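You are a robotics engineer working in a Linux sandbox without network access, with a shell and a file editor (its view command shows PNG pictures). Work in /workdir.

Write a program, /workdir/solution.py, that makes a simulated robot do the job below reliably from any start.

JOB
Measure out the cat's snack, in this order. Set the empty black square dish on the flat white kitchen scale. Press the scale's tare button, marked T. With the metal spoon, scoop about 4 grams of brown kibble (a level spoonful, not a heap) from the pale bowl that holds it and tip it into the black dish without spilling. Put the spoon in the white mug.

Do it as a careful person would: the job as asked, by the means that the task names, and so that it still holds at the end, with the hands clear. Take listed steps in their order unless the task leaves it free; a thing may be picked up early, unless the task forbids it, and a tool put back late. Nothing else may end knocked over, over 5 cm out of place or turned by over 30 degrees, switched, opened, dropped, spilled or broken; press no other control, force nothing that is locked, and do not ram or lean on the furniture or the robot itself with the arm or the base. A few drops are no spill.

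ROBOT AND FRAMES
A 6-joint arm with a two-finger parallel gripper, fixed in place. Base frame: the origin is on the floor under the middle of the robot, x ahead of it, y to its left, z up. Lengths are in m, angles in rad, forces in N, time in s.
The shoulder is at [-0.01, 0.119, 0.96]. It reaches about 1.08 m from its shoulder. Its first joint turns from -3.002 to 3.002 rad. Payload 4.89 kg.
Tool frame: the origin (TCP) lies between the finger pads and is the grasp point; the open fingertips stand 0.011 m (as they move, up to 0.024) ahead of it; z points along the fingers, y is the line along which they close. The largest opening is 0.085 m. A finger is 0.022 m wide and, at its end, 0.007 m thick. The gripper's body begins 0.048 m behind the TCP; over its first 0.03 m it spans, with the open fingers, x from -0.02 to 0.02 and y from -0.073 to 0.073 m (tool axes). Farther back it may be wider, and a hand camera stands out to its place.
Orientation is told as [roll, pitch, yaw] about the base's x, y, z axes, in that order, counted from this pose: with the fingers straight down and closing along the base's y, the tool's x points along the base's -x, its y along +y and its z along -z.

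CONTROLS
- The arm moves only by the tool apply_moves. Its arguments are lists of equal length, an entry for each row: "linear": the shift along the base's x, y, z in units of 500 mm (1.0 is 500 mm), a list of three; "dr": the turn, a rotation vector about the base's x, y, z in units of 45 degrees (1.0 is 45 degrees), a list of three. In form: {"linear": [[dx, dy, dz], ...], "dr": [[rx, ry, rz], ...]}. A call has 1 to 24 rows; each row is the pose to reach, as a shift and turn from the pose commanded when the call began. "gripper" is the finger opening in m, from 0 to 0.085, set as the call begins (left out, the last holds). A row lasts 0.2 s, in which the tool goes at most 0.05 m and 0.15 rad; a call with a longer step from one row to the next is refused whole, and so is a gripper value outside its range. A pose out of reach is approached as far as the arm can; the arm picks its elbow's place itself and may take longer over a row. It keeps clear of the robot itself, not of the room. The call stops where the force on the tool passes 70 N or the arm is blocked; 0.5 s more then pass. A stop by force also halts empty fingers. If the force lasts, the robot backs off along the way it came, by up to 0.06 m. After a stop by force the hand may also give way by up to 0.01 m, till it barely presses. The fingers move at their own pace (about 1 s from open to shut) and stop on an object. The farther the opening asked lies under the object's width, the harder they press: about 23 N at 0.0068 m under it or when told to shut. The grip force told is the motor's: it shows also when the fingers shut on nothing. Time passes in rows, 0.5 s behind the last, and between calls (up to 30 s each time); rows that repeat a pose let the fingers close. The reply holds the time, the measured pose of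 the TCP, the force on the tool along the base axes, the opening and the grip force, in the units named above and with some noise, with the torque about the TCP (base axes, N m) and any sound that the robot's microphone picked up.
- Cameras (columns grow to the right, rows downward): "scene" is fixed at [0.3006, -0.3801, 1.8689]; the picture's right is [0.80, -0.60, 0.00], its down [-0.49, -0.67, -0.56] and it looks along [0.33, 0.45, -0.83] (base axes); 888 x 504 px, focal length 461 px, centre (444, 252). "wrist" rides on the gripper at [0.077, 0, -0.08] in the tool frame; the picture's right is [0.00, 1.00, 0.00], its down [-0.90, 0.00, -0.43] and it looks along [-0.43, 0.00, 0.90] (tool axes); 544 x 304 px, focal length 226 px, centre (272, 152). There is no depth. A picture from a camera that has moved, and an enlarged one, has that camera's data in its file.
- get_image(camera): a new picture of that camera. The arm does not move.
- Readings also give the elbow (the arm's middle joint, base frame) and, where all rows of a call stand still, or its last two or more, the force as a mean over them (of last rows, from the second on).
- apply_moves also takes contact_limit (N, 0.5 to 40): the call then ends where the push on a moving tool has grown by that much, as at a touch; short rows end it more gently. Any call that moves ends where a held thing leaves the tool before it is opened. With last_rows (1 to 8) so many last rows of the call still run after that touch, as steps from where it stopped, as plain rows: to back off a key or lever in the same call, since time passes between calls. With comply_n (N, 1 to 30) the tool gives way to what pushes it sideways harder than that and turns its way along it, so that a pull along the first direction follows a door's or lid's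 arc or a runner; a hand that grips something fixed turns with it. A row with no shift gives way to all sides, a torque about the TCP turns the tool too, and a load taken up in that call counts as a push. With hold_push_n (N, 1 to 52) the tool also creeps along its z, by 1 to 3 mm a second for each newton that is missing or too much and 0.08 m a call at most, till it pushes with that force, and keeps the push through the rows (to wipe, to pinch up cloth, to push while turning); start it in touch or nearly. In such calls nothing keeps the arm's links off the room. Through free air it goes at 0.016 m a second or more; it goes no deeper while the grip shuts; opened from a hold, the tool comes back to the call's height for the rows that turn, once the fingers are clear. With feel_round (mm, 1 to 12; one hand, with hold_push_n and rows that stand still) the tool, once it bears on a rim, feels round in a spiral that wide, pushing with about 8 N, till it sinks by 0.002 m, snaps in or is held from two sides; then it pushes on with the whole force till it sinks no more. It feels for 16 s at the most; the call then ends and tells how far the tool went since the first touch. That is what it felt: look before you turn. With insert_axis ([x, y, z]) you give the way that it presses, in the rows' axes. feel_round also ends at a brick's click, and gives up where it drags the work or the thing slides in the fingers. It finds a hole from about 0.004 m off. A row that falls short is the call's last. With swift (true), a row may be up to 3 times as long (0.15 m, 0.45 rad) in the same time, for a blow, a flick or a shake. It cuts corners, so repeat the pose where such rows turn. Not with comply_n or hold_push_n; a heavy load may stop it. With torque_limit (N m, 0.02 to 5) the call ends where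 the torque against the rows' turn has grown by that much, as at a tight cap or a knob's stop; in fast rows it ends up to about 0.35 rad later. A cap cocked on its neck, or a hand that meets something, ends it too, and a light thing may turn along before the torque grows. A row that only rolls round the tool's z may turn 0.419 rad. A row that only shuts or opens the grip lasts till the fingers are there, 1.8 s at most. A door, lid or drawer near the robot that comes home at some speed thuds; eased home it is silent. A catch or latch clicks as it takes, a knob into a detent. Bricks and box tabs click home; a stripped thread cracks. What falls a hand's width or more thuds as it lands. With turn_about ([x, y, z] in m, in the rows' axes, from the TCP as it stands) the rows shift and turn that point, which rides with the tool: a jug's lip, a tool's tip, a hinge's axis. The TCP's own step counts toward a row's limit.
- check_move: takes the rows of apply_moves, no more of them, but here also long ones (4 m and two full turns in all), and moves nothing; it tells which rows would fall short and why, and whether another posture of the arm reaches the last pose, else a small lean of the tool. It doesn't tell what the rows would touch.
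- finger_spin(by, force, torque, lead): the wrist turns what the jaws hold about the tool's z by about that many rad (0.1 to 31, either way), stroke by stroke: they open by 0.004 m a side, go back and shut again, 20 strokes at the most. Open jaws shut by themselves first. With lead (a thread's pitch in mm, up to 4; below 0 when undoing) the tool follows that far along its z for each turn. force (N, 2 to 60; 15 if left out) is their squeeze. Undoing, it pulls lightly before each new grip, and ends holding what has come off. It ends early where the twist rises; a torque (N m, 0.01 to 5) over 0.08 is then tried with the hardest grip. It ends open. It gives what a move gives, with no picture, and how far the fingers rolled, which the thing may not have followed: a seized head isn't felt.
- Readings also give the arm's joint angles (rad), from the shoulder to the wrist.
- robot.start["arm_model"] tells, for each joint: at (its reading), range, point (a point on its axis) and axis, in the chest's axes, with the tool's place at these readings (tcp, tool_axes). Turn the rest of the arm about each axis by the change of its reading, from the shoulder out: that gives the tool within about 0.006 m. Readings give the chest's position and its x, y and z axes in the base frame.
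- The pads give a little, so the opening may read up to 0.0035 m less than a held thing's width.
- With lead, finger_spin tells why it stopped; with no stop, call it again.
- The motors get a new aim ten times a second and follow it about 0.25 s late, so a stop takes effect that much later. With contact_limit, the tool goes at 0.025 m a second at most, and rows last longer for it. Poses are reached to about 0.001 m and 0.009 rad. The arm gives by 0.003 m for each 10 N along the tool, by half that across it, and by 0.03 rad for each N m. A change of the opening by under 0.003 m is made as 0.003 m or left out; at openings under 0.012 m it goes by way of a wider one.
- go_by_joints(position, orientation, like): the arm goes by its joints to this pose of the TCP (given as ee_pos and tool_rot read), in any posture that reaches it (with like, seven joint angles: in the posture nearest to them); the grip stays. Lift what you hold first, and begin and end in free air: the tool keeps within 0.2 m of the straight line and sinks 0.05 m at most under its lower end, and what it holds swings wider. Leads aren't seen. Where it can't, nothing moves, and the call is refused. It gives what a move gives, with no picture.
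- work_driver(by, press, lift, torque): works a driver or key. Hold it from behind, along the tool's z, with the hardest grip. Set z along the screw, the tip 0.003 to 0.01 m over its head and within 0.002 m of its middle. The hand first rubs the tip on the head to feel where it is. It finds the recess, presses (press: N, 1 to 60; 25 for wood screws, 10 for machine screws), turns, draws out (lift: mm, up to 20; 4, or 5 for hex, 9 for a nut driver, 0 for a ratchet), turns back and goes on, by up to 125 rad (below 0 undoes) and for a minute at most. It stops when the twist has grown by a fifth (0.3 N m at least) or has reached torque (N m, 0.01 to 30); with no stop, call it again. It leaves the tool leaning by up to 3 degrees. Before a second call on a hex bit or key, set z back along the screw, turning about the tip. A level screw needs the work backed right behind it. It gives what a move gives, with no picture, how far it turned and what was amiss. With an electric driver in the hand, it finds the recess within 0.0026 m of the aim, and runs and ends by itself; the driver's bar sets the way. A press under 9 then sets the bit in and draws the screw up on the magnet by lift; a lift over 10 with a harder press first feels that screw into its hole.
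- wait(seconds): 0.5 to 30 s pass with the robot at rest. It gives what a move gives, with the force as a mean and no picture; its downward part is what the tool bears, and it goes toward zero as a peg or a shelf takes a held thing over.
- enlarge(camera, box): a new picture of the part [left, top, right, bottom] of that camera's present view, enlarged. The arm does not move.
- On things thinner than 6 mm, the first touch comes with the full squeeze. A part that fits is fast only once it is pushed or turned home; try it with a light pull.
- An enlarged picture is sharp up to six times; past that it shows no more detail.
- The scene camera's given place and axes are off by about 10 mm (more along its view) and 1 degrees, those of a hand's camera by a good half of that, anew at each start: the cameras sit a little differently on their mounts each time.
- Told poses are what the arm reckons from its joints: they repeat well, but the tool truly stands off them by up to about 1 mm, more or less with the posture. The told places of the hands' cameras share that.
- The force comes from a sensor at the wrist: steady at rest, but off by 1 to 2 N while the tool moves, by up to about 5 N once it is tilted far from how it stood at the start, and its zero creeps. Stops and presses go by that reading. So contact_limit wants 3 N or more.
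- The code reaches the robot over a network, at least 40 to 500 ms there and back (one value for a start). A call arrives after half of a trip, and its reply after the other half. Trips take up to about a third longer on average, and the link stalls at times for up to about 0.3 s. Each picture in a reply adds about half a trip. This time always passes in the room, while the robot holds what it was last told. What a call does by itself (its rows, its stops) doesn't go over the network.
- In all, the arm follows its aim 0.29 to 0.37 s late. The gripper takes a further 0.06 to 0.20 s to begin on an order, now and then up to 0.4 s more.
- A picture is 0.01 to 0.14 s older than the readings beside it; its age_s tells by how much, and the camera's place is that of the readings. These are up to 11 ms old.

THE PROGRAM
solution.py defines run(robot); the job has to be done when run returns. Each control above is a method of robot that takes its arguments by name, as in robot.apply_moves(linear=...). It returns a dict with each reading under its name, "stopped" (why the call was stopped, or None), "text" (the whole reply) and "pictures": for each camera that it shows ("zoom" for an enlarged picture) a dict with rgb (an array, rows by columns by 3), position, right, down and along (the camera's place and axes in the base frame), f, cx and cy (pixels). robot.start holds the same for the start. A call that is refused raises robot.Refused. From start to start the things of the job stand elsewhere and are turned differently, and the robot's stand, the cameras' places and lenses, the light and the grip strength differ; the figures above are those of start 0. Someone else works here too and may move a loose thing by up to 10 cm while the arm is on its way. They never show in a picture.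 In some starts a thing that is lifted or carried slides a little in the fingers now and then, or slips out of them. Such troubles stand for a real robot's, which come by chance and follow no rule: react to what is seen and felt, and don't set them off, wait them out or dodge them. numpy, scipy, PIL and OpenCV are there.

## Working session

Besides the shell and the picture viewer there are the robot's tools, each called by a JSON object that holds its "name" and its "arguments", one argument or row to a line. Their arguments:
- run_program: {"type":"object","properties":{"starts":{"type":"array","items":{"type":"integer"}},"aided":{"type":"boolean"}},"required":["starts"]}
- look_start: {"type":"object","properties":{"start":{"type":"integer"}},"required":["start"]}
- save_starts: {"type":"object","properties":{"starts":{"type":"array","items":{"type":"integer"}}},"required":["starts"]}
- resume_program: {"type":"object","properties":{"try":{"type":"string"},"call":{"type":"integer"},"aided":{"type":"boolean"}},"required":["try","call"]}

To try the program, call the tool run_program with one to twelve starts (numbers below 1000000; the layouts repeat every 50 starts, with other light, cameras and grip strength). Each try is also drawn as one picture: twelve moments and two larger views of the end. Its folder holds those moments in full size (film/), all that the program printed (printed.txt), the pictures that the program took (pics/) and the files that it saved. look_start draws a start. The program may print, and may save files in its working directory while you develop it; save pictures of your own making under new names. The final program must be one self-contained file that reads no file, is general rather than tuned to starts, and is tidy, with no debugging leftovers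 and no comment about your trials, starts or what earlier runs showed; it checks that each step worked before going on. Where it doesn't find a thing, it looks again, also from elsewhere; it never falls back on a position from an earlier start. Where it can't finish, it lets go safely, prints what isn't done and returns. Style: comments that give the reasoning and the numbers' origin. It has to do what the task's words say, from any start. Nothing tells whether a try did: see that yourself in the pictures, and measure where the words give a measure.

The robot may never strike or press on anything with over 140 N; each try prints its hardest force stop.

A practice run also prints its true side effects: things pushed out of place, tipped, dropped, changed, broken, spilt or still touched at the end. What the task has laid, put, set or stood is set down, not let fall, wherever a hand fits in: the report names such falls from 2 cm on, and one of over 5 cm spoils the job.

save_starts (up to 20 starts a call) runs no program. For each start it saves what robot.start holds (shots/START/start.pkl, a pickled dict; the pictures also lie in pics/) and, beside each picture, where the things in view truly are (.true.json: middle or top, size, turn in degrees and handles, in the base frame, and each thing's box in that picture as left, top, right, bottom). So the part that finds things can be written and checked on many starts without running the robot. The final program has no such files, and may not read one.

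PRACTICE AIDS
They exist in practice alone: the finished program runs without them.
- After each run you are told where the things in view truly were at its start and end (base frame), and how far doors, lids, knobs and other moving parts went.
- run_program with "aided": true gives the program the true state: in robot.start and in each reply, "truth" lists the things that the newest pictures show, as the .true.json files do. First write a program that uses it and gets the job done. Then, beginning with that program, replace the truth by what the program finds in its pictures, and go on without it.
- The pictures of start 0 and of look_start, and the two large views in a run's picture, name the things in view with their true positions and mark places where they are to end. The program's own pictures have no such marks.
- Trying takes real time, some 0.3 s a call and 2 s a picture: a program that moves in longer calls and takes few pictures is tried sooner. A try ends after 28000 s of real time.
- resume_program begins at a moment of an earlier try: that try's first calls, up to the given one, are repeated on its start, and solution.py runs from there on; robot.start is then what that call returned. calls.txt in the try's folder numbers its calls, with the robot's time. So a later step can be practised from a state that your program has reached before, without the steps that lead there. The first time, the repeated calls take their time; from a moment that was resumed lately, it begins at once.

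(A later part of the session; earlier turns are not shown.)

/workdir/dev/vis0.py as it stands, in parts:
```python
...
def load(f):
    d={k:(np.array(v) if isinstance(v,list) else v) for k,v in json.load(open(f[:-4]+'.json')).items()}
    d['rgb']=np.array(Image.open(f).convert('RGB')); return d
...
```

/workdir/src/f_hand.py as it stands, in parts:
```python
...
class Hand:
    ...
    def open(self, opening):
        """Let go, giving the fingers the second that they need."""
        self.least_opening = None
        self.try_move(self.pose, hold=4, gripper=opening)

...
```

```bash
cd /workdir && cat src/g_job.py
```

```text
# ---------------------------------------------------------------------------------------
# Finding things and getting to them

# Tall appliances line the back of the worktop, from 0.16 behind the scale's display. The
# hand travels in a lane in front of them, and looks from no farther in than its own
# width allows.
LANE, LANE_LIMIT = 0.055, 0.09

# Calibration views of the display: heading, dip, pixel and distance.
CALIBRATION = [(180, 0, (272, 90), 0.19), (180, 0, (420, 110), 0.27), (255, 25, (330, 130), 0.22),
               (255, -20, (272, 125), 0.20), (180, 20, (140, 70), 0.24), (105, 25, (220, 60), 0.20),
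               (105, -20, (272, 140), 0.21)]


class Kitchen:
    """The hand at the worktop, with what it has seen there."""

    def __init__(self, robot):
        self.hand = Hand(robot)
        self.worktop = USUAL_WORKTOP
        self.scale = None
        self.front = None           # the display's x when first seen; the lane counts from it
        self.last_seen = {}         # for each thing, the places to look first

    def above(self, at, height):
        return np.array([at[0], at[1], self.worktop + height])

    def on_scale(self, offset):
        return self.scale.at + turned(self.scale.heading) @ offset

    def place_of(self, thing):
        return self.last_seen[thing.name][0]

    def note(self, thing, at):
        self.last_seen[thing.name].insert(0, at)
        del self.last_seen[thing.name][3:]

    def travel(self, pose, **options):
        """A free move. A long one goes up, along the lane, and straight down at its end."""
        here, legs = self.hand.pose, []
        if flat_distance(here.at, pose.at) > 0.05 or abs(here.heading - pose.heading) > 0.3:
            z = max(here.at[2], pose.at[2])
            start, end = (shifted(p, (z - p.at[2]) * UP) for p in (here, pose))
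            lane = [shifted(p, np.array([min(self.front + LANE - p.at[0], 0.0), 0.0, 0.0]))
                    for p in (start, end)]
            legs = [start, *lane, end]
        self.hand.move(*legs, pose, **options)

    def get_bearings(self):
        """Square up to the worktop, look along it, and calibrate the camera on the scale."""
        # Of the room's axes, the worktop lies along the one toward what the fixed camera watches.
        scene = View(self.hand.robot.start["pictures"]["scene"], np.zeros(6))
        watched = scene.on_plane(scene.centre, self.worktop)
        self.hand.turn_frame(room_heading([scene], np.arctan2(watched[1], watched[0])))
        survey = []
        # The first three stations take in the worktop within reach; the others look again
        # from higher up and from farther to the sides.
        for x, y, height in ((0.54, 0.35, 0.29), (0.54, 0.05, 0.29), (0.54, -0.28, 0.29),
                             (0.5, -0.5, 0.33), (0.58, -0.25, 0.35), (0.48, -0.1, 0.33),
                             (0.5, 0.55, 0.33)):
            if self.scale is not None and len(survey) >= 3:
                break
            self.hand.move(Pose(self.above((x, y), height), np.pi, 5 * DEG), gripper=WIDE_OPEN)
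            view, centre = self.hand.look(), (x + 0.1, y)
            survey.append((view.picture, centre))
            # The hand will go close to this find, so it only counts if its digits can be read.
            found = self.scale or find_scale(view, self.above(centre, SCALE_HEIGHT), 0.25)
            if found is not self.scale and self.read_display(found) is not None:
                self.scale = found
        if self.scale is None:
            raise Trouble("the scale was not found")
        self.calibrate()
        # The fixed camera's axes are a degree off; the calibrated one takes that out.
        error = room_heading([View(picture, self.hand.mount) for picture, _ in survey], 0.0)
        self.hand.turn_frame(error)
        self.scale = self.scale._replace(at=turned(-error) @ self.scale.at,
                                         heading=self.scale.heading - error)
        self.front, self.worktop = self.scale.at[0], self.scale.at[2] - SCALE_HEIGHT
        for thing in (DISH, BOWL, SPOON, MUG):
            sightings = [spot(thing, View(told_from(picture, error), self.hand.mount),
                              self.above(centre, 0.0), 0.24) for picture, centre in survey]
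            # White things on the scale's spot are the scale itself.
            self.last_seen[thing.name] = [
                found.at for found in sorted(filter(None, sightings), key=lambda f: -f.score)
                if thing is DISH or self.lift_at(found.at) == 0]

    def calibrate(self):
        for _ in range(3):
            sightings = []
            for heading, dip, pixel, distance in CALIBRATION:
                self.hand.move(self.hand.pose_to_see(self.scale.at, pixel, distance,
                                                     heading * DEG, dip * DEG))
                view = self.hand.look()
                found = find_scale(view, self.scale.at, 0.14)
                if found is not None:
                    sightings.append((view, found))
            if len(sightings) >= 5:
                mount, scale, misfit = solve_mount(sightings)
                # A good fit leaves 0.3 mm; much more means that the scale moved meanwhile.
                if misfit < 0.0008:
                    self.hand.mount, self.scale = mount, scale
                    return
            if sightings:
                self.scale = sightings[-1][1]
        raise Trouble("the camera could not be calibrated on the scale")

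    def lift_at(self, at):
        """How high the scale holds a dish here: fully, with one edge, or not at all."""
        local = (at - self.on_scale(BODY_AT)) @ turned(self.scale.heading)
        outside = (np.abs(local[:2]) - BODY_HALF).max()
        return SCALE_HEIGHT if outside < 0 else 0.012 if outside < DISH_HALF - 0.003 else 0.0

    def spot(self, thing, view, guess, half):
        """The thing near the guess, standing on the worktop or, if it is the dish, the scale."""
        for lift in (SCALE_HEIGHT, 0.0, 0.012) if thing is DISH else (0.0,):
            found = spot(thing, view, self.above(guess, lift), half)
            if found is not None and (thing is not DISH or self.lift_at(found.at) == lift):
                return found
        return None

    def look_at(self, at):
        """A picture of this point from the lane, with the hand empty and wide open."""
        # From 0.034 behind it, the point shows well clear of the fingers. If the lane does
        # not allow that, the hand goes higher and dips, which turns the view to the back.
        x = min(at[0] + 0.034, self.front + LANE_LIMIT)
        short = at[0] + 0.034 - x
        stand = self.above((x, at[1]), 0.16 + min(short, 0.1))
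        dip = min(np.arctan2(short, stand[2] + 0.08 - at[2]), 27 * DEG)
        self.travel(Pose(stand, np.pi, dip), gripper=WIDE_OPEN)
        return self.hand.look()

    def locate(self, thing):
        """Find a thing from close by: where it was last seen, else all along the worktop."""
        sweep = [np.array([self.front + depth, self.scale.at[1] + along, 0.0])
                 for depth, alongs in ((0.06, (0.0, 0.23, 0.46, 0.69)), (0.22, (0.65, 0.4)))
                 for along in alongs]
        for guess in self.last_seen[thing.name] + sweep:
            # Off the middle of the picture a find is less sure, so it gets a second look.
            for half in (0.15, 0.04, 0.04):
                view = self.look_at(self.above(guess, thing.outline.rings[0, 0, 2]))
                found = self.spot(thing, view, guess, half)
                if found is None:
                    break
                if flat_distance(found.at, guess) < 0.02:
                    self.note(thing, found.at)
                    return found
                guess = found.at
        raise Trouble(f"the {thing.name} was not found")

    def confirm(self, thing, found):
        """From the last pose before the grasp: the thing's place, if it is still there."""
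        again = thing.outline.fit(self.hand.look(), found.at, found.heading, (0.004, 0.003, 0.002))
        if again.score < 0.62 or flat_distance(again.at, found.at) > 0.006:
            raise Setback(f"the {thing.name} is not where it was")
        return found._replace(at=again.at)

    def scale_stands(self, view):
        """Whether the display is still in its place; if not, note where it is now."""
        found = DISPLAY.fit(view, self.scale.at, self.scale.heading, (0.004, 0.003, 0.002))
        if found.score > 0.35 and flat_distance(found.at, self.scale.at) < 0.003:
            return True
        self.scale = find_scale(view, self.scale.at, 0.15) or self.scale
        return False

    def read_display(self, scale):
        """The grams shown, read from where the hand stands; None if they cannot be read."""
        corners = np.array([(x, y, 0.0) for x in (-0.025, 0.025) for y in (-0.042, 0.042)])
        view = self.hand.look_closely(scale.at + corners @ turned(scale.heading).T)
        return read_grams(view, DISPLAY.fit(view, scale.at, scale.heading, (0.003, 0.002)))

    def weigh(self):
        """Go to the scale with the hand empty and read it, from a few sides if need be."""
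        for aside in (0.0, 0.03, -0.03):
            self.scale_stands(self.look_at(self.scale.at + (-0.02, aside, 0.0)))
            grams = self.read_display(self.scale)
            if grams is not None:
                return grams
        raise Trouble("the scale's display could not be read")


# ---------------------------------------------------------------------------------------
# The job

TARGET_GRAMS = 4

# The spoon works along the worktop, toward the robot's right: the hand then leans over
# the lane, and not toward the appliances or the robot's own body.
STROKE = 270 * DEG
# Of the tip: the fingers hang 0.023 lower, and the dish on the scale stands 0.062 high.
CARRY_HEIGHT = 0.1
# A load slides off forward at a pitch of 12 degrees, and backward at 20.
CARRY_PITCH = -4 * DEG

# A way to rest the spoon on the bowl with room under its handle: the tip's reach past the
# bowl's middle, the tip's height, the pitch, and how far it settles back when let go.
Rest = namedtuple("Rest", "reach height pitch settles")
# The handle lies on the near rim, and the cup's deepest part on the far one.
ACROSS = Rest(BOWL_RADIUS + CUP_HALF[0] - 0.003, BOWL_HEIGHT + CUP_HEIGHT, 0.0, 0.0)
# The near rim bears the cup 0.036 behind the tip, and the handle's end lies on the worktop.
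LEANING = Rest(-0.0315, 0.061, -17.3 * DEG, 0.003)
# The tip's reach for a spoon that lies clear of the bowl.
BEFORE_BOWL = -BOWL_RADIUS - 0.02

# Into the mug the hand leans toward the robot and a little left, away from the kettle.
MUG_HEADING, MUG_PITCH = 155 * DEG, 76 * DEG

STEPS = ("setting the dish on the scale", "taring the scale", "measuring out 4 g of kibble",
         "putting the spoon in the mug")


def least_pitch(reach, height):
    """The flattest the spoon can lie with its tip there and its handle clear of the rim."""
    pitches = np.arange(0, 80, 0.25) * DEG
    over_rim = (height + (reach + BOWL_RADIUS - 0.004) * np.tan(pitches)
                - CUP_HEIGHT / np.cos(pitches) - BOWL_HEIGHT)
    return pitches[np.argmax(over_rim > 0.003)]


def clear_of_bowl(pose, bowl):
    """Whether the half-open fingertips keep 3 mm off the kibble, the bowl and the worktop."""
    tips = np.array([(x, y, FINGER_REACH) for x in (-0.011, 0, 0.011) for y in (-0.02, 0, 0.02)])
    points = pose.at + tips @ tool_axes(pose.heading, pose.dip).T - bowl
    solid = np.interp(np.hypot(points[:, 0], points[:, 1]),
                      (0.04, 0.054, BOWL_RADIUS + 0.006, BOWL_RADIUS + 0.008),
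                      (0.015, BOWL_HEIGHT, BOWL_HEIGHT, 0.0))
    return np.all(points[:, 2] > solid + 0.003)


class Job(Kitchen):
    def __init__(self, robot):
        super().__init__(robot)
        self.done = set()
        self.spoon = None           # its seat, while it is held
        self.load = 0               # pieces on the spoon
        self.grams = 0              # the display's last reading since the tare
        self.served = 0             # pieces tipped into the dish

    def work(self):
        self.get_bearings()
        # Each round takes up the job where it stands; the last one only checks the result.
        for setbacks in range(16):
            try:
                self.place_dish()
                if STEPS[1] not in self.done:
                    self.tare()
                if STEPS[3] in self.done:
                    return self.check_snack()
                self.grams = self.weigh() if self.served else 0
                self.locate(BOWL)
                self.locate(MUG)
                if not (setbacks and self.take_spoon_off_bowl()):
                    self.take_spoon_off_worktop()
                self.measure_out()
                self.put_spoon_in_mug()
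            except Setback as setback:
                print(f"Looking again: {setback}.")
                self.free_hand()
        raise Trouble("too many setbacks")

    def free_hand(self):
        """Put down what is held, the spoon beside the bowl, and lift the hand clear."""
        try:
            if self.hand.holds and self.spoon is not None and self.spoon.grip != EDGE_GRIP:
                if self.load:
                    self.tip_back(self.hover(BOWL))
                # This is the height at which the spoon comes off the bowl after a new grip.
                height = ACROSS.height + 0.025
                self.travel(self.spoon_pose(self.place_of(BOWL), BEFORE_BOWL, height, 0.0))
            if self.hand.holds:
                self.hand.touches(shifted(self.hand.pose, -0.08 * UP), step=0.003)
        except Setback:
            if self.hand.holds:
                self.load = 0
                return self.free_hand()
        if self.spoon is not None:
            self.note(SPOON, self.hand.at)
        self.spoon, self.load = None, 0
        self.hand.open(0.026)
        self.hand.rise(max(self.worktop + 0.14 - self.hand.at[2], 0.02))

    # The dish

    def place_dish(self):
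        """See that the dish stands in the middle of the pan, and put it there if not."""
        self.done.discard(STEPS[0])
        for _ in range(3):
            dish = self.locate(DISH)
            if flat_distance(dish.at, self.on_scale(PAN_AT)) < 0.012:
                self.done.add(STEPS[0])
                return
            bowl = self.locate(BOWL)
            if not self.served:
                self.done.discard(STEPS[1])      # the tare has to come after this
            self.carry_dish(self.pinch_dish(dish, bowl), bowl)
            self.scale_stands(self.look_at(self.scale.at))
        raise Setback("the dish is not on the pan")

    @staticmethod
    def dish_pose(foot, heading):
        """The pinch on a wall of a dish standing there, the pads reaching 0.03 down it."""
        wall = foot + (DISH_HALF - 0.0015) * level(heading - np.pi / 2)
        return Pose(wall + (DISH_HEIGHT - 0.03 + FINGER_REACH) * UP, heading, 0.0)
< truncated lines 305-358 >
...  if self.weigh() == 0:
                self.done.add(STEPS[1])
                return
        raise Trouble("the scale did not tare")

    # The spoon

    def take_spoon_off_worktop(self):
        found, seat = self.locate(SPOON), HeldSpoon(self.hand, EDGE_GRIP)
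        self.travel(Pose(self.above(found.at, 0.14), np.pi, 0.0), gripper=0.024)
        # Where the wrist's stop leaves the fingers a few degrees off, they square the
        # spoon up as they shut.
        heading = self.hand.nearest_heading(found.heading)

        def over(spoon, height):
            pinch = spoon.at + (SPOON_LENGTH / 2 - EDGE_GRIP.length) * level(spoon.heading)
            tip = pinch + EDGE_GRIP.length * level(heading) + (CUP_HEIGHT + height) * UP
            return seat.pose(tip, heading, 0.0)

        self.travel(over(found, 0.11))
        if self.hand.touches(over(found, 0.025), limit=6, step=0.005):
            raise Setback("something stands in the way of the spoon")
        found = self.confirm(SPOON, found)
        # The handle is only 3 mm thick, so the fingertips have to rest on the worktop.
        self.hand.move(over(found, 0.007), step=0.01)
        touched = self.hand.touches(over(found, -0.006))
        if not touched or self.hand.at[2] > over(found, 0.0025).at[2]:
            raise Setback("the fingers did not reach the worktop beside the spoon")
        self.shut_on_spoon(seat, lift=0.012)
        # Upside down, the cup's rim lies on the worktop and reads some 7 mm too low.
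        if (seat.height_error or 0.0) < -0.003:
            raise Trouble("the spoon lies upside down")
        self.deepen_grip(self.place_of(BOWL))

    def deepen_grip(self, bowl):
        """Trade the frail first grip for a full one, with the spoon leaning on the bowl.

        Until then it stays just over the worktop, so that a slip cannot turn it over. It
        is turned where its end, 0.105 from the fingers, swings clear of the bowl.
        """
        start = self.spoon_pose(bowl, BEFORE_BOWL, CUP_HEIGHT + 0.012, 0.0)
        y = max(self.hand.aim[1], bowl[1] + BOWL_RADIUS + 0.12)
        self.hand.move(shifted(self.hand.pose, np.array([0.0, y - self.hand.aim[1], 0.0])))
        self.travel(start._replace(at=np.array([self.front + LANE, y, start.at[2]])))
        self.hand.move(start,
                       self.spoon_pose(bowl, BEFORE_BOWL, LEANING.height + 0.01, LEANING.pitch))
        self.regrip(bowl, LEANING, FULL_GRIP)

    def take_spoon_off_bowl(self):
        """Take up a spoon that has slipped out onto the bowl; False if none lies there."""
        bowl = self.place_of(BOWL)
        centre = bowl - 0.05 * level(STROKE)
        views = [self.look_at(centre + (x, y, BOWL_HEIGHT))
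                 for x, y in ((0.0, 0.0), (-0.06, 0.04), (0.02, -0.05))]
        found = spot_propped_spoon(views, centre)
        if found is None:
            return False
        heading = self.hand.nearest_heading(found.heading)
        tip = found.at + spoon_axes(found.heading, found.pitch) @ (SPOON_LENGTH / 2, 0, CUP_HEIGHT)
        # Take the handle as near to the usual place as the bowl leaves room for the fingers.
        for length in np.arange(FULL_GRIP.length, SPOON_LENGTH - 0.012, 0.008):
            seat = HeldSpoon(self.hand, FULL_GRIP._replace(length=length))
            pose = seat.pose(tip, heading, found.pitch)
            if clear_of_bowl(pose, bowl):
                break
        else:
            raise Trouble("the spoon lies where the fingers cannot get at it")
        self.travel(shifted(pose, 0.05 * UP), gripper=0.026)
        if self.hand.touches(pose, limit=4, step=0.004):
            raise Setback("a finger met the spoon or the bowl")
        self.shut_on_spoon(seat, lift=0.025)
        self.hand.move(*(seat.pose(self.above(tip, CARRY_HEIGHT), heading, pitch)
                         for pitch in (found.pitch, 0.0)), step=0.015)
        if length > LONG_GRIP.length:
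            raise Setback("the spoon is held too far back to be laid across the bowl")
        return True

    def shut_on_spoon(self, seat, lift):
        if not self.hand.shut_on(0.005, 0.015):          # the handle is 7 to 14 mm wide
            raise Setback("the fingers missed the spoon")
        self.spoon = seat
        seat.measure()
        self.hand.rise(lift, step=0.008)

    def spoon_pose(self, vessel, reach, height, pitch, aside=0.0, heading=STROKE):
        """The tip `reach` past a vessel's middle, `height` over the worktop."""
        tip = self.above(vessel, height) + turned(heading) @ (reach, aside, 0.0)
        return self.spoon.pose(tip, heading, pitch)

    def spoon_path(self, vessel, *points, **options):
        """Take the tip through these (reach, height, pitch) points."""
        self.hand.move(*(self.spoon_pose(vessel, *point) for point in points), **options)

    def hover(self, thing):
        """Bring the spoon over the bowl or dish, and find that again past it."""
        step, pitch = (0.02, CARRY_PITCH) if self.load else (0.035, 0.0)
        # If it has been moved, it may be under the hand or past the picture's edge.
        for ahead, higher in ((0.0, 0.0), (-0.06, 0.05), (0.0, 0.0), (0.06, 0.05), (0.0, 0.0)):
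            guess = self.place_of(thing)
            self.travel(self.spoon_pose(guess, 0.02 + ahead, CARRY_HEIGHT + higher, pitch),
                        step=step)
            view = self.spoon.hide_in(self.hand.look(), OVERHANG if self.load else 0.002)
            found = bowl_in_place(view, guess) if thing is BOWL else None
            found = found or self.spot(thing, view, guess, 0.13)
            if found is not None:
                self.note(thing, found.at)
                if not higher and flat_distance(found.at, guess) < 0.012:
                    return found.at
        raise Setback(f"the {thing.name} is not where it was")

    def hover_in_grip(self, grip):
        """Hover over the bowl with the spoon sitting well in this grip."""
        for _ in range(4):
            bowl = self.hover(BOWL)
            if self.spoon.measure() and self.spoon.grip == grip:
                return bowl
            self.regrip(bowl, ACROSS, grip)
        raise Setback("the spoon does not stay put in the fingers")

    def regrip(self, bowl, rest, grip):
        """Rest the spoon on the bowl in this way, let go, and take it in this grip."""
        # The way there clears the rim by more than the cup may have sagged.
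        over, down = (self.spoon_pose(bowl, rest.reach, rest.height + margin, rest.pitch)
                      for margin in (0.012, -0.015))
        self.hand.move(over, step=0.025)
        if not self.hand.touches(down):
            self.hand.move(over, step=0.02)
            raise Setback("the spoon did not come to rest on the bowl")
        tip = self.above(self.spoon.in_room(CUP_HEIGHT * UP), rest.height)
        tip -= rest.settles * spoon_axes(STROKE, rest.pitch)[:, 0]
        self.spoon, seat = None, HeldSpoon(self.hand, grip)
        self.hand.open(0.026)
        if self.hand.touches(seat.pose(tip, STROKE, rest.pitch), limit=8, step=0.005):
            raise Setback("a finger met the spoon on the bowl")
        self.shut_on_spoon(seat, lift=0.025)

    def scoop(self, bowl, start):
        """Push the pieces ahead of `start` to the bowl's wall, lift them, and count them.

        The kibble lies one piece deep and only rolls ahead of the spoon in the open, so
        the tip follows the bowl's floor (7 mm up) and wall at about 3 mm, while the spoon
        flattens as fast as the rim behind it allows. Much faster, it flings pieces.
        """
        floor, steep = 0.0105, 55 * DEG
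        self.spoon_path(bowl, (start, 0.065, 30 * DEG), (start - 0.002, 0.022, steep), step=0.025)
        self.spoon_path(bowl, (start, floor, steep), step=0.004)
        along = [(reach, floor, steep + (least_pitch(reach, floor) - steep) * share ** 1.5)
                 for share in (0.25, 0.5, 0.75, 1.0) for reach in [start + (0.04 - start) * share]]
        upward = [(reach, height, least_pitch(reach, height)) for reach, height in
                  ((0.0455, 0.0135), (0.0505, 0.0165), (0.0545, 0.024), (0.056, 0.034))]
        # Pieces that are still rolling would roll off on the way, so they get 2 s to settle.
        self.spoon_path(bowl, *along, *upward, (0.046, 0.048, 3 * DEG),
                        (0.038, 0.088, CARRY_PITCH), step=0.007, turn=0.08, hold=8)
        box = [(x, y, CUP_HEIGHT) for x in (-0.055, 0.02) for y in (-0.035, 0.035)]
        view = self.hand.look_closely(self.spoon.in_room(box))
        # From here the load shows against the bowl's wall; the kibble below must not count.
        view.hide([self.above(bowl, 0.011) + 0.05 * level(a * DEG) for a in range(0, 360, 15)])
        return count_pieces(self.spoon.own(view))

    def tip_back(self, bowl):
        """Return the load to the bowl, from so low that nothing bounces out."""
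        self.spoon_path(bowl, (0.033, 0.065, 0.0), (0.033, 0.042, 11 * DEG),
                        (0.026, 0.032, 30 * DEG), (0.02, 0.032, 48 * DEG), step=0.015, hold=3)
        self.load = 0
        self.spoon_path(bowl, (0.02, 0.07, 20 * DEG), step=0.015)

    def fill_spoon(self, wanted):
        """Scoop until the spoon holds about this many pieces; a wrong load goes back."""
        # The later the stroke starts, the fewer pieces it gathers, give or take two.
        start = 0.01 + 0.003 * (TARGET_GRAMS / PIECE_GRAMS - wanted)
        # At first only a load within a third of a gram will do. A short load can be topped
        # up and an excess cannot be taken back, so after many misses more may be lacking.
        for short, excess in [(0.7, 0.7)] * 7 + [(1.7, 1.7)] * 3 + [(9, 1.7)] * 3:
            bowl = self.hover_in_grip(FULL_GRIP)
            self.load = 1
            count = self.scoop(bowl, float(np.clip(start, -0.005, 0.038)))
            if count and -short < count - wanted < excess:
                self.load = count
                return True
            self.tip_back(bowl)
            start += 0.0015 * (count - wanted)
        return False

    def tip_into_dish(self):
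        """Tip the load off as low as the dish's wall allows, and read the display."""
        dish = self.hover(DISH)
        if flat_distance(dish, self.on_scale(PAN_AT)) > 0.02:
            raise Setback("the dish is no longer on the pan")
        self.served, self.load = self.served + self.load, 0
        # Handle and fingers pass the dish's rim by 8 mm, enough for a slide on the way.
        way_in = [self.spoon_pose(dish, reach, height, pitch * DEG) for reach, height, pitch in
                  ((0.008, 0.08, 6), (0.006, 0.067, 15), (0.004, 0.05, 32), (0.004, 0.048, 50))]
        if not self.hand.try_move(*way_in, step=0.008, turn=0.08, hold=2, contact_limit=5):
            self.hand.rise(0.015, step=0.005)
        self.spoon_path(dish, (0.006, 0.08, 35 * DEG), (0.02, CARRY_HEIGHT, 0.0, -0.03),
                        step=0.025, hold=3)
        grams = self.read_display(self.scale)
        if grams is None:
            raise Setback("the display cannot be read past the spoon")
        self.grams = grams

    def measure_out(self):
        """One spoonful should do; more is only added if the display says it is short."""
        for _ in range(4):
            if self.grams >= TARGET_GRAMS:
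                break
            # The display rounds to whole grams; within that, go by the pieces counted.
            there = np.clip(self.served, np.ceil((self.grams - 0.5) / PIECE_GRAMS),
                            np.floor((self.grams + 0.5) / PIECE_GRAMS))
            if not self.fill_spoon(TARGET_GRAMS / PIECE_GRAMS - there):
                break
            self.tip_into_dish()
        if abs(self.grams - TARGET_GRAMS) <= 1:
            self.done.add(STEPS[2])

    # The mug

    def bring_spoon_to_mug(self):
        """Stop before and beside the mug, where the camera sees its rim past the spoon."""
        guess = self.place_of(MUG)
        lane = self.above((self.front + LANE - 0.06, guess[1] + 0.08), 0.0)
        for _ in range(3):
            self.hover_in_grip(LONG_GRIP)
            self.travel(self.spoon_pose(lane, 0.0, CARRY_HEIGHT, 0.0, heading=MUG_HEADING),
                        step=0.035)
            if self.spoon.measure():
                break
        else:
            raise Setback("the spoon does not stay put in the fingers")
        # At this pitch the wrist leans away from the wall cabinet, which hangs over the mug.
        beside = self.spoon_pose(guess, 0.065, MUG_HEIGHT + 0.02, 66 * DEG, -0.065, MUG_HEADING)
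        self.hand.move(self.spoon_pose(lane, 0.0, MUG_HEIGHT + 0.03, 25 * DEG, heading=MUG_HEADING),
                       beside, step=0.03)
        found = self.spot(MUG, self.spoon.hide_in(self.hand.look(), 0.002), guess, 0.02)
        if found is None or flat_distance(found.at, guess) > 0.008:
            raise Setback("the mug is not where it was")
        return found.at

    def put_spoon_in_mug(self):
        """Stand the spoon on the mug's floor, its handle near the far rim, and let it lean."""
        mug = self.bring_spoon_to_mug()
        beside = self.hand.pose

        # With the tip 12 mm toward the robot, the handle passes the far rim by 15 mm.
        def entry(height):
            return self.spoon_pose(mug, 0.012, height, MUG_PITCH, heading=MUG_HEADING)

        over = entry(MUG_HEIGHT + 0.02)
        if not self.hand.touches(over, limit=8, step=0.005):
            self.hand.touches(entry(MUG_FLOOR + 0.003), limit=4, step=0.005)
        if self.hand.at[2] > entry(MUG_FLOOR + 0.012).at[2]:
            self.hand.rise(max(over.at[2] - self.hand.at[2], 0.0), step=0.02)
            self.hand.move(beside, step=0.02)
            raise Setback("the spoon met something on its way into the mug")
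        self.spoon = None
        self.hand.open(0.02)
        self.hand.move(shifted(self.hand.pose, -0.06 * self.hand.aim_axes[:, 2]), step=0.01)
        self.hand.move(beside, step=0.03)
        if not handle_shows(self.hand.look(), mug):
            raise Setback("the spoon does not show in the mug")
        self.done.add(STEPS[3])

    def check_snack(self):
        """A last reading, and the hand up and away from everything."""
        self.grams = self.weigh()
        if abs(self.grams - TARGET_GRAMS) > 1:
            self.done.discard(STEPS[2])
        self.hand.rise(0.1)


def run(robot):
    job = Job(robot)
    try:
        job.work()
    except (Trouble, robot.Refused) as trouble:
        print(f"Stopping: {trouble}.")
        try:
            job.free_hand()
        except (Trouble, robot.Refused):
            job.hand.open(0.026)
    missing = [step for step in STEPS if step not in job.done]
    if missing:
        print(f"Not done: {'; '.join(missing)}. The scale last showed {job.grams} g.")
    else:
        print(f"Done: the scale shows {job.grams} g, and the spoon is in the mug.")
```

```bash
cd /workdir && sed -n 300,362p src/g_job.py; ls runs | tail -12; ls runs/039_start183; sed -n 60,100p runs/039_start183/calls.txt; cat runs/039_start183/printed.txt | tail -20
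```

```text
    @staticmethod
    def dish_pose(foot, heading):
        """The pinch on a wall of a dish standing there, the pads reaching 0.03 down it."""
        wall = foot + (DISH_HALF - 0.0015) * level(heading - np.pi / 2)
        return Pose(wall + (DISH_HEIGHT - 0.03 + FINGER_REACH) * UP, heading, 0.0)

    def pinch_dish(self, dish, bowl):
        """The dish is wider than the grip, so take the wall that faces the robot."""
        def merit(heading):
            gap = flat_distance(self.dish_pose(dish.at, heading).at, bowl.at) - BOWL_RADIUS
            return np.cos(heading - STROKE + 10 * DEG) - 50 * max(0.04 - gap, 0.0)

        heading = self.hand.nearest_heading(max(dish.heading + np.arange(4) * np.pi / 2, key=merit))
        heading = min(heading, 300 * DEG)
        self.travel(shifted(self.dish_pose(dish.at, heading), 0.045 * UP), gripper=0.026)
        dish = self.confirm(DISH, dish)
        if self.hand.touches(self.dish_pose(dish.at, heading), limit=4, step=0.005):
            raise Setback("a finger met the dish's rim")
        if not self.hand.shut_on(0.0012, 0.008):         # the wall is 3 mm thick
            raise Setback("the fingers missed the dish")
        return dish._replace(heading=heading)

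    def carry_dish(self, dish, bowl):
        """Carry it low, so that a slip does no harm: just over the scale, or the bowl."""
        pan, heading = self.on_scale(PAN_AT), STROKE + self.scale.heading
        path = [dish.at, pan]
        if flat_distance(dish.at, pan) > 0.08:
            path[1:1] = [np.array([min(at[0], self.front + LANE), at[1], at[2]]) for at in path]
        nearest = min(flat_distance(point, bowl.at) for a, b in zip(path, path[1:])
                      for point in np.linspace(a, b, 20))
        over_bowl = nearest < BOWL_RADIUS + DISH_REACH + 0.008
        height = 0.012 + (BOWL_HEIGHT if over_bowl else SCALE_HEIGHT)
        self.hand.move(self.dish_pose(self.above(dish.at, height), dish.heading), step=0.012)
        self.note(DISH, pan)
        self.hand.move(*(self.dish_pose(self.above(at, height), heading) for at in path[1:]),
                       step=0.025)
        if not self.scale_stands(self.hand.look()):
            pan, heading = self.on_scale(PAN_AT), STROKE + self.scale.heading
            self.hand.move(self.dish_pose(self.above(pan, height), heading), step=0.025)
        if not self.hand.touches(self.dish_pose(self.above(pan, -0.005), heading)):
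            raise Setback("the dish met nothing to stand on")
        self.hand.open(0.026)
        self.hand.rise(0.06, step=0.02)

    # The tare

    def tare(self):
        """Press T with the shut fingertips, harder each time, until the display shows 0."""
        for force in (8, 14, 24, 40):
            button = self.on_scale(BUTTON_AT) + (BUTTON_HEIGHT + FINGER_REACH) * UP
            over = Pose(button + 0.012 * UP, np.pi, 0.0)
            self.travel(shifted(over, 0.04 * UP), gripper=0.0)
            self.hand.move(over, step=0.02)
            if not self.scale_stands(self.hand.look()):
                raise Setback("the scale is not where it was")
            # The arm gives 0.3 mm to the newton, and the button travels 2 mm.
            self.hand.touches(over._replace(at=button - (0.006 + 0.0003 * force) * UP), force)
            self.hand.move(shifted(over, 0.04 * UP), step=0.02)
            if self.weigh() == 0:
                self.done.add(STEPS[1])
                return
        raise Trouble("the scale did not tare")

035_start83
036_start133
037_start133
038_start133
039_start133
039_start183
039_start283
039_start333
039_start81
039_start86
039_start88
039_start89
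calls.txt
film
film.png
joints.pkl
log.pkl
pics
printed.txt
solution.py
trace.txt
60 107.2 s apply_moves
61 107.4 s enlarge
62 108.7 s apply_moves
63 109.7 s apply_moves
64 111.2 s apply_moves
65 113.4 s apply_moves
66 114.8 s apply_moves
67 117.2 s apply_moves
68 119.0 s apply_moves
69 120.6 s apply_moves
70 122.6 s apply_moves
71 122.8 s enlarge
72 124.5 s apply_moves
73 127.0 s apply_moves
74 127.2 s get_image
75 127.5 s enlarge
76 130.2 s apply_moves
77 132.8 s apply_moves
78 133.0 s get_image
79 136.5 s apply_moves
80 138.1 s apply_moves
81 140.4 s apply_moves
82 145.0 s apply_moves
83 146.8 s apply_moves
84 148.2 s apply_moves
Stopping: the arm was stopped on its way.
Not done: measuring out 4 g of kibble; putting the spoon in the mug. The scale last showed 0 g.
counts []
```

```bash
cd /workdir && cat build.sh; ls dev; cat dev/trace*.py 2>/dev/null | head -120
```

```text
#!/bin/sh
cd /workdir
cat src/a_head.py src/b_view.py src/c_scale.py src/d_things.py src/f_hand.py src/g_job.py > solution.py
for f in "$@"; do cat dev/$f.py >> solution.py; done
python -m py_compile solution.py && rm -rf __pycache__ && wc -l solution.py
cal0.py
collect.py
dropper.py
ds.py
ed.py
exp1.py
exp2.py
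expbase.py
faker.py
faker2.py
font.py
geo.py
gmont.py
leantest.py
lib0.py
loads.pkl
m4.npy
mont.py
slides.py
solution_final_a.py
src_025
src_031
src_033
summ.py
t1.py
t10.py
t11.py
t12.py
t13.py
t14.py
t15.py
t16.py
t17.py
t18.py
t19.py
t2.py
t20.py
t21.py
t22.py
t23.py
t24.py
t25.py
t26.py
t27.py
t28.py
t29.py
t3.py
t30.py
t31.py
t32.py
t33.py
t34.py
t35.py
t36.py
t37.py
t38.py
t39.py
t4.py
t5.py
t6.py
t6b.py
t7.py
t8.py
t9.py
trace.py
tri.py
vis0.py


# ---- development tracing (not part of the final program)
import pickle as _pk, traceback as _tb
_LOG = []
_T = [0.0]; _J = []
def _short(x):
    if isinstance(x, Found): return "(%.4f %.4f %.4f h%.1f s%.2f)" % (*x.at, x.heading / DEG, x.score)
    if isinstance(x, np.ndarray): return str(x.round(4).tolist())
    return str(x)
_run0, _note0, _count0, _meas0 = run, Hand._note, count_pieces, HeldSpoon.measure
_F = open("trace.txt", "w")
def _p(*a): print("%6.1f" % _T[0], *a, file=_F, flush=True)
def _note1(self, reply):
    _T[0] = reply["t"]
    if reply.get("stopped"): _p("   stop:", reply["stopped"][:90].replace("the force on the tool changed by as much as was asked; the commanded po", "touch"), np.round(reply["ee_pos"], 4), np.round(reply["contact_force"], 1))
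    _note0(self, reply); _J.append((reply["t"], reply["joint angles"], reply["elbow"], self.at.copy()))
Hand._note = _note1
def _count1(v):
    n = _count0(v); _LOG.append(dict(tag="count", n=n, views=[dict(v.__dict__, rgb=None)])); _N.append(n); return n
_N = []
count_pieces = _count1
def _meas1(self):
    ok = _meas0(self); _p("seat err %.1f slide" % (1e3 * (self.height_error or 0)), (1e3 * self.slide).round(1), "open %.4f" % self.hand.opening, ok)
    _LOG.append(dict(tag="seat", view=dict(self.own(_V[0]).__dict__, rgb=None), err=self.height_error)); return ok
_V = [None]; _view0 = Hand._view
def _view1(self, *a): _V[0] = _view0(self, *a); return _V[0]
Hand._view = _view1
HeldSpoon.measure = _meas1
_shows0 = handle_shows
def handle_shows(view, mug):
    r = _shows0(view, mug); _LOG.append(dict(tag="mouth", view=dict(view.__dict__, rgb=None))); _p("handle shows", r); return r
def _wrap(cls, name):
    f = getattr(cls, name)
    def g(self, *a, **k):
        r = f(self, *a, **k)
        if name == "spot": _LOG.append(dict(tag="spot", thing=a[0].name, view=dict(a[1].__dict__, rgb=None), guess=a[2], half=a[3], found=r and tuple(r)))
        _p(name, *[x.name if isinstance(x, Thing) else _short(x) for x in a if isinstance(x, (Thing, float))], "->", _short(r))
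        if name == "get_bearings": _p(self.hand.mount.round(4), "facing %.1f" % (self.hand.facing / DEG), _short(self.scale), {k: [_short(x) for x in v] for k, v in self.last_seen.items()})
        if name == "shut_on": _p("  opening", self.opening, self.at)
        return r
    setattr(cls, name, g)
for _n in ("spot", "confirm", "read_display", "scale_stands", "get_bearings"): _wrap(Kitchen, _n)
_bip0 = bowl_in_place
def bowl_in_place(view, at):
    r = _bip0(view, at); _p("bowl in place", _short(r))
    if r is None or r.score < 0.62: _LOG.append(dict(tag="bip", view=dict(view.__dict__, rgb=None), at=at))
    return r
_prop0 = spot_propped_spoon
def spot_propped_spoon(views, centre):
    r = _prop0(views, centre); _LOG.append(dict(tag="prop", views=[dict(v.__dict__, rgb=None) for v in views], centre=centre, found=r and tuple(r))); _p("propped", _short(r), r and round(r.pitch / DEG, 1)); return r
for _n in ("take_spoon_off_bowl", "regrip", "scoop", "tare", "put_spoon_in_mug", "free_hand"): _wrap(Job, _n)
_wrap(Hand, "shut_on")
def run(robot):
    try: _run0(robot)
    finally:
        print("counts", _N); _pk.dump(_J, open("joints.pkl", "wb")); _pk.dump(_LOG, open("log.pkl", "wb"))
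_snack0 = Job.check_snack
def _snack1(self):
    d = self.place_of(DISH)
    v = self.hand.look_closely(np.array([d + (x, y, 0.005) for x in (-0.05, 0.05) for y in (-0.05, 0.05)]))
    _LOG.append(dict(tag="dish", view=dict(v.__dict__, rgb=None), at=d))
    _snack0(self)
Job.check_snack = _snack1
```

```bash
cd /workdir && python - <<'E'
import pickle, numpy as np
J=pickle.load(open('runs/039_start183/joints.pkl','rb'))
for t,j,e,at in J:
    if 110<t<150: print(round(t,1), np.round(j,3), np.round(e,3), np.round(at,4))
print()
for r in ('039_start133','039_start283','039_start333'):
    J=pickle.load(open(f'runs/{r}/joints.pkl','rb'))
    print(r)
    n=0
    for t,j,e,at in J:
        if 115<t<145: print(round(t,1), np.round(j,3), np.round(e,3), np.round(at,4))
E
tail -20 runs/039_start183/trace.txt
```

```text
111.2 [ 1.122  0.475  0.     1.485  1.96   1.569 -1.236] [0.138 0.178 1.338] [0.6184 0.3014 0.9471]
113.4 [ 1.075  0.321  0.     1.639  1.876  1.859 -1.269] [0.118 0.121 1.363] [0.577  0.1838 0.9751]
114.8 [ 0.986  0.272  0.     1.709  1.913  1.871 -1.36 ] [0.117 0.099 1.369] [0.5768 0.13   0.976 ]
117.2 [ 0.988  0.279  0.     1.731  1.951  1.869 -1.36 ] [0.119 0.102 1.368] [0.577  0.1303 0.9648]
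119.0 [ 0.988  0.283  0.     1.724  1.939  1.869 -1.36 ] [0.12  0.103 1.368] [0.577  0.1304 0.9648]
120.6 [ 1.141  0.44   0.     1.625  1.754  2.253 -1.11 ] [0.129 0.167 1.345] [0.5778 0.1367 0.9496]
122.6 [ 1.143  0.436  0.     1.628  1.763  2.255 -1.107] [0.128 0.167 1.345] [0.5778 0.1367 0.95  ]
124.5 [ 1.141  0.41   0.     1.595  1.698  2.253 -1.11 ] [0.124 0.157 1.35 ] [0.5771 0.1365 0.9749]
127.0 [ 0.96   0.234  0.     1.679  1.836  1.997 -1.382] [0.111 0.085 1.373] [0.5786 0.0861 1.0146]
130.2 [ 0.49   0.134  0.     1.819  1.785  1.054 -1.911] [0.107 0.033 1.381] [0.5793 0.0592 1.0109]
132.8 [ 0.991  0.265  0.     1.691  1.84   2.08  -1.332] [0.115 0.097 1.37 ] [0.5766 0.0856 1.0013]
136.5 [ 0.546  0.131  0.     1.824  1.855  1.194 -1.829] [0.104 0.035 1.381] [0.5774 0.0563 1.001 ]
138.1 [ 0.81   0.168  0.     1.74   1.895  1.672 -1.543] [0.104 0.056 1.379] [0.5778 0.0798 1.008 ]
140.4 [ 1.136  0.365  0.     1.559  1.766  1.983 -1.189] [0.117 0.14  1.357] [0.5775 0.1923 0.9871]
145.0 [ 1.136  0.412  0.     1.628  1.883  1.983 -1.189] [0.125 0.158 1.349] [0.5776 0.1924 0.9367]
146.8 [ 1.134  0.417  0.     1.62   1.868  1.981 -1.182] [0.126 0.159 1.349] [0.578  0.1918 0.9368]
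148.2 [ 1.134  0.325  0.     1.442  1.604  1.981 -1.183] [0.111 0.126 1.363] [0.5773 0.1918 1.0513]

039_start133
115.2 [ 1.141  0.44   0.     1.621  1.756  2.257 -1.101] [0.129 0.168 1.345] [0.5789 0.1371 0.9508]
116.9 [ 1.141  0.415  0.     1.587  1.691  2.253 -1.105] [0.125 0.159 1.349] [0.5788 0.1372 0.9758]
118.2 [ 0.963  0.237  0.     1.67   1.826  2.    -1.375] [0.111 0.086 1.373] [0.5791 0.0876 1.0155]
121.0 [ 0.497  0.141  0.     1.826  1.806  1.068 -1.901] [0.109 0.035 1.381] [0.58   0.0603 1.0039]
122.4 [ 0.496  0.154  0.     1.845  1.834  1.072 -1.904] [0.114 0.037 1.38 ] [0.5793 0.0581 0.9918]
127.9 [ 0.956  0.257  0.     1.717  1.88   2.07  -1.375] [0.116 0.092 1.371] [0.5793 0.069  0.9968]
129.7 [ 0.956  0.257  0.     1.717  1.88   2.07  -1.375] [0.116 0.092 1.371] [0.5793 0.069  0.9968]
133.2 [ 0.545  0.133  0.     1.805  1.834  1.185 -1.834] [0.104 0.035 1.381] [0.5805 0.0571 1.0079]
134.7 [ 0.805  0.161  0.     1.733  1.895  1.656 -1.552] [0.102 0.054 1.379] [0.58   0.0811 1.0132]
136.0 [ 0.962  0.237  0.     1.674  1.833  2.    -1.374] [0.111 0.086 1.373] [0.5798 0.0873 1.0151]
139.0 [ 0.496  0.145  0.     1.82   1.799  1.07  -1.904] [0.111 0.035 1.381] [0.5803 0.0582 1.0039]
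140.3 [ 0.492  0.155  0.     1.843  1.831  1.072 -1.906] [0.115 0.037 1.38 ] [0.5795 0.0562 0.9912]
039_start283
116.4 [ 0.496  0.141  0.     1.826  1.803  1.068 -1.902] [0.11  0.035 1.381] [0.5791 0.0598 1.0036]
117.7 [ 0.492  0.154  0.     1.847  1.833  1.07  -1.906] [0.114 0.037 1.38 ] [0.5785 0.0579 0.9909]
123.2 [ 0.955  0.255  0.     1.721  1.883  2.068 -1.382] [0.116 0.091 1.371] [0.5785 0.0689 0.9959]
124.9 [ 0.955  0.253  0.     1.721  1.883  2.068 -1.382] [0.116 0.091 1.371] [0.5785 0.0689 0.996 ]
128.3 [ 0.543  0.127  0.     1.812  1.84   1.185 -1.833] [0.103 0.034 1.382] [0.579  0.0566 1.0071]
129.8 [ 0.805  0.159  0.     1.74   1.897  1.662 -1.55 ] [0.102 0.053 1.38 ] [0.5786 0.0801 1.0121]
131.1 [ 0.958  0.234  0.     1.679  1.836  1.997 -1.375] [0.111 0.085 1.373] [0.5788 0.0866 1.0141]
133.7 [ 0.499  0.14   0.     1.834  1.815  1.068 -1.901] [0.109 0.035 1.381] [0.5782 0.0612 1.0015]
135.0 [ 0.494  0.15   0.     1.854  1.843  1.072 -1.904] [0.113 0.036 1.38 ] [0.5782 0.0588 0.9898]
140.5 [ 0.948  0.25   0.     1.719  1.878  2.066 -1.384] [0.115 0.089 1.372] [0.5784 0.0646 0.9991]
142.2 [ 0.948  0.25   0.     1.719  1.878  2.066 -1.384] [0.115 0.089 1.372] [0.5784 0.0646 0.999 ]
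039_start333
116.9 [ 0.663  0.168  0.     1.574  1.747  1.567 -0.122] [0.112 0.049 1.379] [0.6129 0.0249 1.07  ]
120.7 [1.145 0.257 0.    1.381 2.077 1.733 0.33 ] [0.098 0.101 1.371] [0.655  0.2914 1.1702]
122.6 [1.133 0.485 0.    1.131 1.655 1.588 0.354] [0.138 0.182 1.336] [0.6542 0.3198 1.0806]
125.0 [1.138 0.454 0.    1.244 1.702 1.567 0.351] [0.132 0.172 1.342] [0.6296 0.319  1.0504]
128.7 [ 1.121  0.429  0.     1.295  1.726  1.569 -0.956] [0.131 0.162 1.346] [0.6251 0.3047 1.0444]
132.9 [ 1.121  0.48   0.     1.443  1.925  1.569 -0.956] [0.139 0.18  1.337] [0.6254 0.3046 0.9597]
134.4 [ 1.119  0.496  0.     1.47   1.967  1.569 -0.958] [0.142 0.185 1.334] [0.6258 0.3038 0.9412]
136.4 [ 1.121  0.504  0.     1.478  1.983  1.569 -0.956] [0.143 0.188 1.332] [0.6255 0.3043 0.9341]
139.1 [ 1.121  0.503  0.     1.478  1.983  1.569 -0.956] [0.143 0.187 1.332] [0.6255 0.3043 0.9344]
140.6 [ 1.121  0.492  0.     1.463  1.957  1.569 -0.956] [0.141 0.184 1.335] [0.6254 0.304  0.9461]
141.6 [ 1.121  0.492  0.     1.463  1.957  1.569 -0.956] [0.141 0.184 1.335] [0.6254 0.304  0.9459]
143.1 [ 1.126  0.482  0.     1.477  1.96   1.576 -1.232] [0.139 0.181 1.337] [0.6198 0.3044 0.9466]
  81.6 read_display -> 0
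  81.6 tare -> None
  85.7 spot bowl 0.15 -> (0.5776 0.0230 0.9106 h-0.0 s0.94)
  89.5 spot mug 0.15 -> (0.8247 0.2896 0.9106 h-0.0 s0.69)
  91.4 spot spoon 0.15 -> (0.6305 0.3171 0.9106 h254.1 s1.00)
 101.7 confirm spoon -> (0.6299 0.3164 0.9106 h254.1 s1.00)
 105.1    stop: stopped in row 6: touchs [0.2287 0.6556 0.9341] [0.1 0.1 0.4]
 107.2 shut_on 0.005 0.015 -> True
 107.2   opening 0.0087 [0.62555484 0.30132406 0.9344    ]
 107.2 seat err 0.6 slide [0.  0.6 0. ] open 0.0087 True
 117.2    stop: stopped in row 9: touchs [0.3154 0.5004 0.9648] [ 0.2 -0.2  0.3]
 122.6 shut_on 0.005 0.015 -> True
 122.6   opening 0.0093 [0.57782443 0.13668002 0.95      ]
 122.6 seat err 1.5 slide [ 1.8 -0.6  0. ] open 0.0093 True
 124.5 regrip -> None
 127.0 bowl in place (0.5774 0.0226 0.9106 h0.0 s0.91)
 127.0 seat err 1.5 slide [ 1.7 -0.6 -0.1] open 0.0093 True
 132.8 bowl in place (0.5777 0.0235 0.9106 h-0.0 s0.94)
 145.0    stop: stopped in row 19: touch [0.2719 0.5447 0.9367] [ 0.7 -0.5  0. ]
 148.2 free_hand -> None
```

```bash
cd /workdir && cp solution.py dev/solution_trace_039.py && cat > solution.py <<'E'
def run(robot):
    print(robot.start["text"])
    for i in range(3):
        r = robot.apply_moves(linear=[[0,0,0]]*2, dr=[[0,0,0]]*2)
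        print(r["t"], r["ee_pos"], r["tool_rot"], r["contact_force"], r["stopped"])
E
```

```text
(no output)
```

{"name": "resume_program", "arguments": {
  "try": "039_start183",
  "call": 76
}}

```text
start 183: the program ran to its end; ended at 134 s after 3 calls; force stops 0; side effects: spoon is still touched; picture: runs/040_start183/film.png
truly, at the start (base frame, m): feeder dish middle [0.519, 0.327, 0.932], turned -106.0 degrees; kitchen scale pan top [0.692, 0.253, 0.928], turned -45.0 degrees; dessert spoon middle [0.221, 0.671, 0.914], turned -151.0 degrees; cat bowl middle [0.393, 0.426, 0.932], turned 134.0 degrees; mug middle [0.383, 0.77, 0.96], turned -75.0 degrees; kettle lid middle [0.53, 0.697, 1.125], turned to -0.0 degrees (shut 0.0, open 82.0); frother lid middle [0.661, 0.449, 1.098], turned -65.0 degrees; kettle middle [0.503, 0.702, 1.024], turned 170.0 degrees; milk frother start button middle [0.605, 0.423, 0.941], slid to -0.0 (shut 0.0, open 0.002); frothing jug middle [0.651, 0.47, 1.022], turned -65.0 degrees
truly, at the end (base frame, m): feeder dish middle [0.69, 0.253, 0.95], turned -135.0 degrees; dessert spoon middle [0.355, 0.464, 1.005], turned -136.0 degrees; cat bowl middle [0.393, 0.426, 0.932], turned 134.0 degrees; mug middle [0.383, 0.77, 0.96], turned -75.0 degrees; milk frother start button middle [0.605, 0.423, 0.941], slid to -0.0 (shut 0.0, open 0.002); kettle middle [0.503, 0.702, 1.024], turned 170.0 degrees; frothing jug middle [0.651, 0.47, 1.022], turned -65.0 degrees; milk frother middle [0.661, 0.449, 0.939], turned -65.0 degrees; frother lid middle [0.661, 0.449, 1.098], turned -65.0 degrees; kettle base middle [0.534, 0.697, 0.921], turned 170.0 degrees; kettle lid middle [0.53, 0.697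, 1.125], turned to -0.0 degrees (shut 0.0, open 82.0); small tray middle [0.371, 0.81, 0.916], turned -40.0 degrees; kettle switch middle [0.496, 0.802, 0.948], turned to 0.0 degrees (shut 0.0, open 14.0); kitchen scale middle [0.679, 0.24, 0.919], turned -45.0 degrees
truly, parts that move: kettle lid turns from 0 (shut) to 82 (open) degrees: -0 at the start, -0 to -0 on the way, -0 at the end; milk frother start button slides from 0 (shut) to 2 (open) mm: -0 at the start, -0 to -0 on the way, -0 at the end; washing machine soap drawer slides from 0 (shut) to 200 (open) mm: 0 at the start, 0 to 0 on the way, 0 at the end; microwave door turns from 0 (shut) to 100 (open) degrees: 0 at the start, 0 to 0 on the way, 0 at the end; microwave power dial turns from 0 (shut) to 180 (open) degrees: 180 at the start, 180 to 180 on the way, 180 at the end; microwave timer dial turns from 0 (shut) to 300 (open) degrees: 0 at the start, 0 to 0 on the way, 0 at the end; kettle switch turns from 0 (shut) to 14 (open) degrees: 0 at the start, 0 to 0 on the way, 0 at the end
t: 130.2
ee_pos: [0.3674, 0.4519, 1.0111]
tool_rot: [-0.007, -0.541, 2.362]
contact_force: [-4.0, 2.8, 19.2]
wrist_torque: [0.18, 0.21, -0.03]
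opening: 0.0087
grip_force: 36.9
joint angles: [0.49, 0.134, 0.0, 1.819, 1.785, 1.054, -1.911]
elbow: [0.1069, 0.033, 1.3809]
joints allow a turn about the tool's z of: [4.887, -1.047]
chest position: [-0.0002, -0.0001, 0.9598]
chest axes: [[1.0, 0.0, 0.0002], [0.0, 1.0, 0.0002], [-0.0002, -0.0002, 1.0]]
131.4 [0.3675, 0.4518, 1.0111] [-0.009, -0.539, 2.36] [-3.1, 2.0, 19.3] None
132.7 [0.3674, 0.4518, 1.011] [-0.009, -0.539, 2.36] [-3.1, 2.1, 19.0] None
133.9 [0.3674, 0.4518, 1.0109] [-0.009, -0.539, 2.36] [-3.4, 2.2, 18.8] None
```

```bash
cd /workdir && ls runs/040_start183 runs/040_start183/film runs/039_start183/pics | tail -40; sed -n 1,80p src/a_head.py
```

```text
060_zoom.png
062_wrist.json
062_wrist.png
065_wrist.json
065_wrist.png
067_wrist.json
067_wrist.png
072_wrist.json
072_wrist.png
077_zoom.json
077_zoom.png
090_zoom.json
090_zoom.png
093_wrist.json
093_wrist.png
094_zoom.json
094_zoom.png
098_wrist.json
098_wrist.png

runs/040_start183:
calls.txt
film
film.png
printed.txt
solution.py

runs/040_start183/film:
00_0s.png
01_12s.png
02_24s.png
03_37s.png
04_52s.png
05_62s.png
06_69s.png
07_82s.png
08_97s.png
09_109s.png
10_123s.png
11_134s.png
"""Measure out the cat's snack: dish on the scale, tare, 4 g of kibble, spoon in the mug.

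Everything is found with the hand camera, which is first calibrated on the scale's
display. Each thing is looked at again just before it is used, since it may have been
moved, and each step is checked by the grip's opening, a picture or the display.

The robot may stand at any angle to the worktop, so places are told in a frame that is
turned about the base's vertical until x points to the worktop's back and y along it.
Lengths are in m and angles in rad. The things' sizes were measured in rectified
pictures of them; heights count from the worktop.
"""
import copy
from collections import namedtuple

import cv2
import numpy as np
from scipy import ndimage
from scipy.optimize import least_squares
from scipy.spatial.transform import Rotation

UP = np.array([0.0, 0.0, 1.0])
DEG = np.pi / 180

# The hand, in the tool's frame (from the robot's description).
CAMERA_AT = np.array([0.077, 0.0, -0.08])
CAMERA_AXES = np.array([[0.0, -0.9026, -0.4305], [1.0, 0.0, 0.0], [0.0, -0.4305, 0.9026]])
CAMERA_SIZE = np.array([544, 304])
FINGER_REACH = 0.024            # shut fingertips, ahead of the TCP
WIDE_OPEN = 0.085

# A worktop's usual height. It only aims the first search; the true one is measured.
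USUAL_WORKTOP = 0.90


class Trouble(Exception):
    """A step that cannot be finished."""


class Setback(Exception):
    """Something has slipped or moved: free the hand, look afresh and go on."""


def level(heading):
    """The level unit vector at this heading from x."""
    return np.array([np.cos(heading), np.sin(heading), 0.0])


def turned(heading):
    """The rotation by this heading about the vertical."""
    return Rotation.from_rotvec(heading * UP).as_matrix()


def tool_axes(heading, dip=0.0):
    """Tool axes with x (the camera's side) at this heading, dipping below the level.

    Without dip the fingers point straight down; heading pi is the pose that the
    robot's orientation readings count from.
    """
    x = np.cos(dip) * level(heading) - np.sin(dip) * UP
    z = -np.cos(dip) * UP - np.sin(dip) * level(heading)
    return np.column_stack([x, np.cross(z, x), z])


def spoon_axes(heading, pitch):
    """Axes with x at this heading, pitched down by so much, and z on the upper side."""
    return tool_axes(heading, pitch) * (1, -1, -1)


def wrapped(angle, period=2 * np.pi):
    """The angle brought to within half a period of zero."""
    return (angle + period / 2) % period - period / 2


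def flat_distance(a, b):
    return float(np.hypot(a[0] - b[0], a[1] - b[1]))
```

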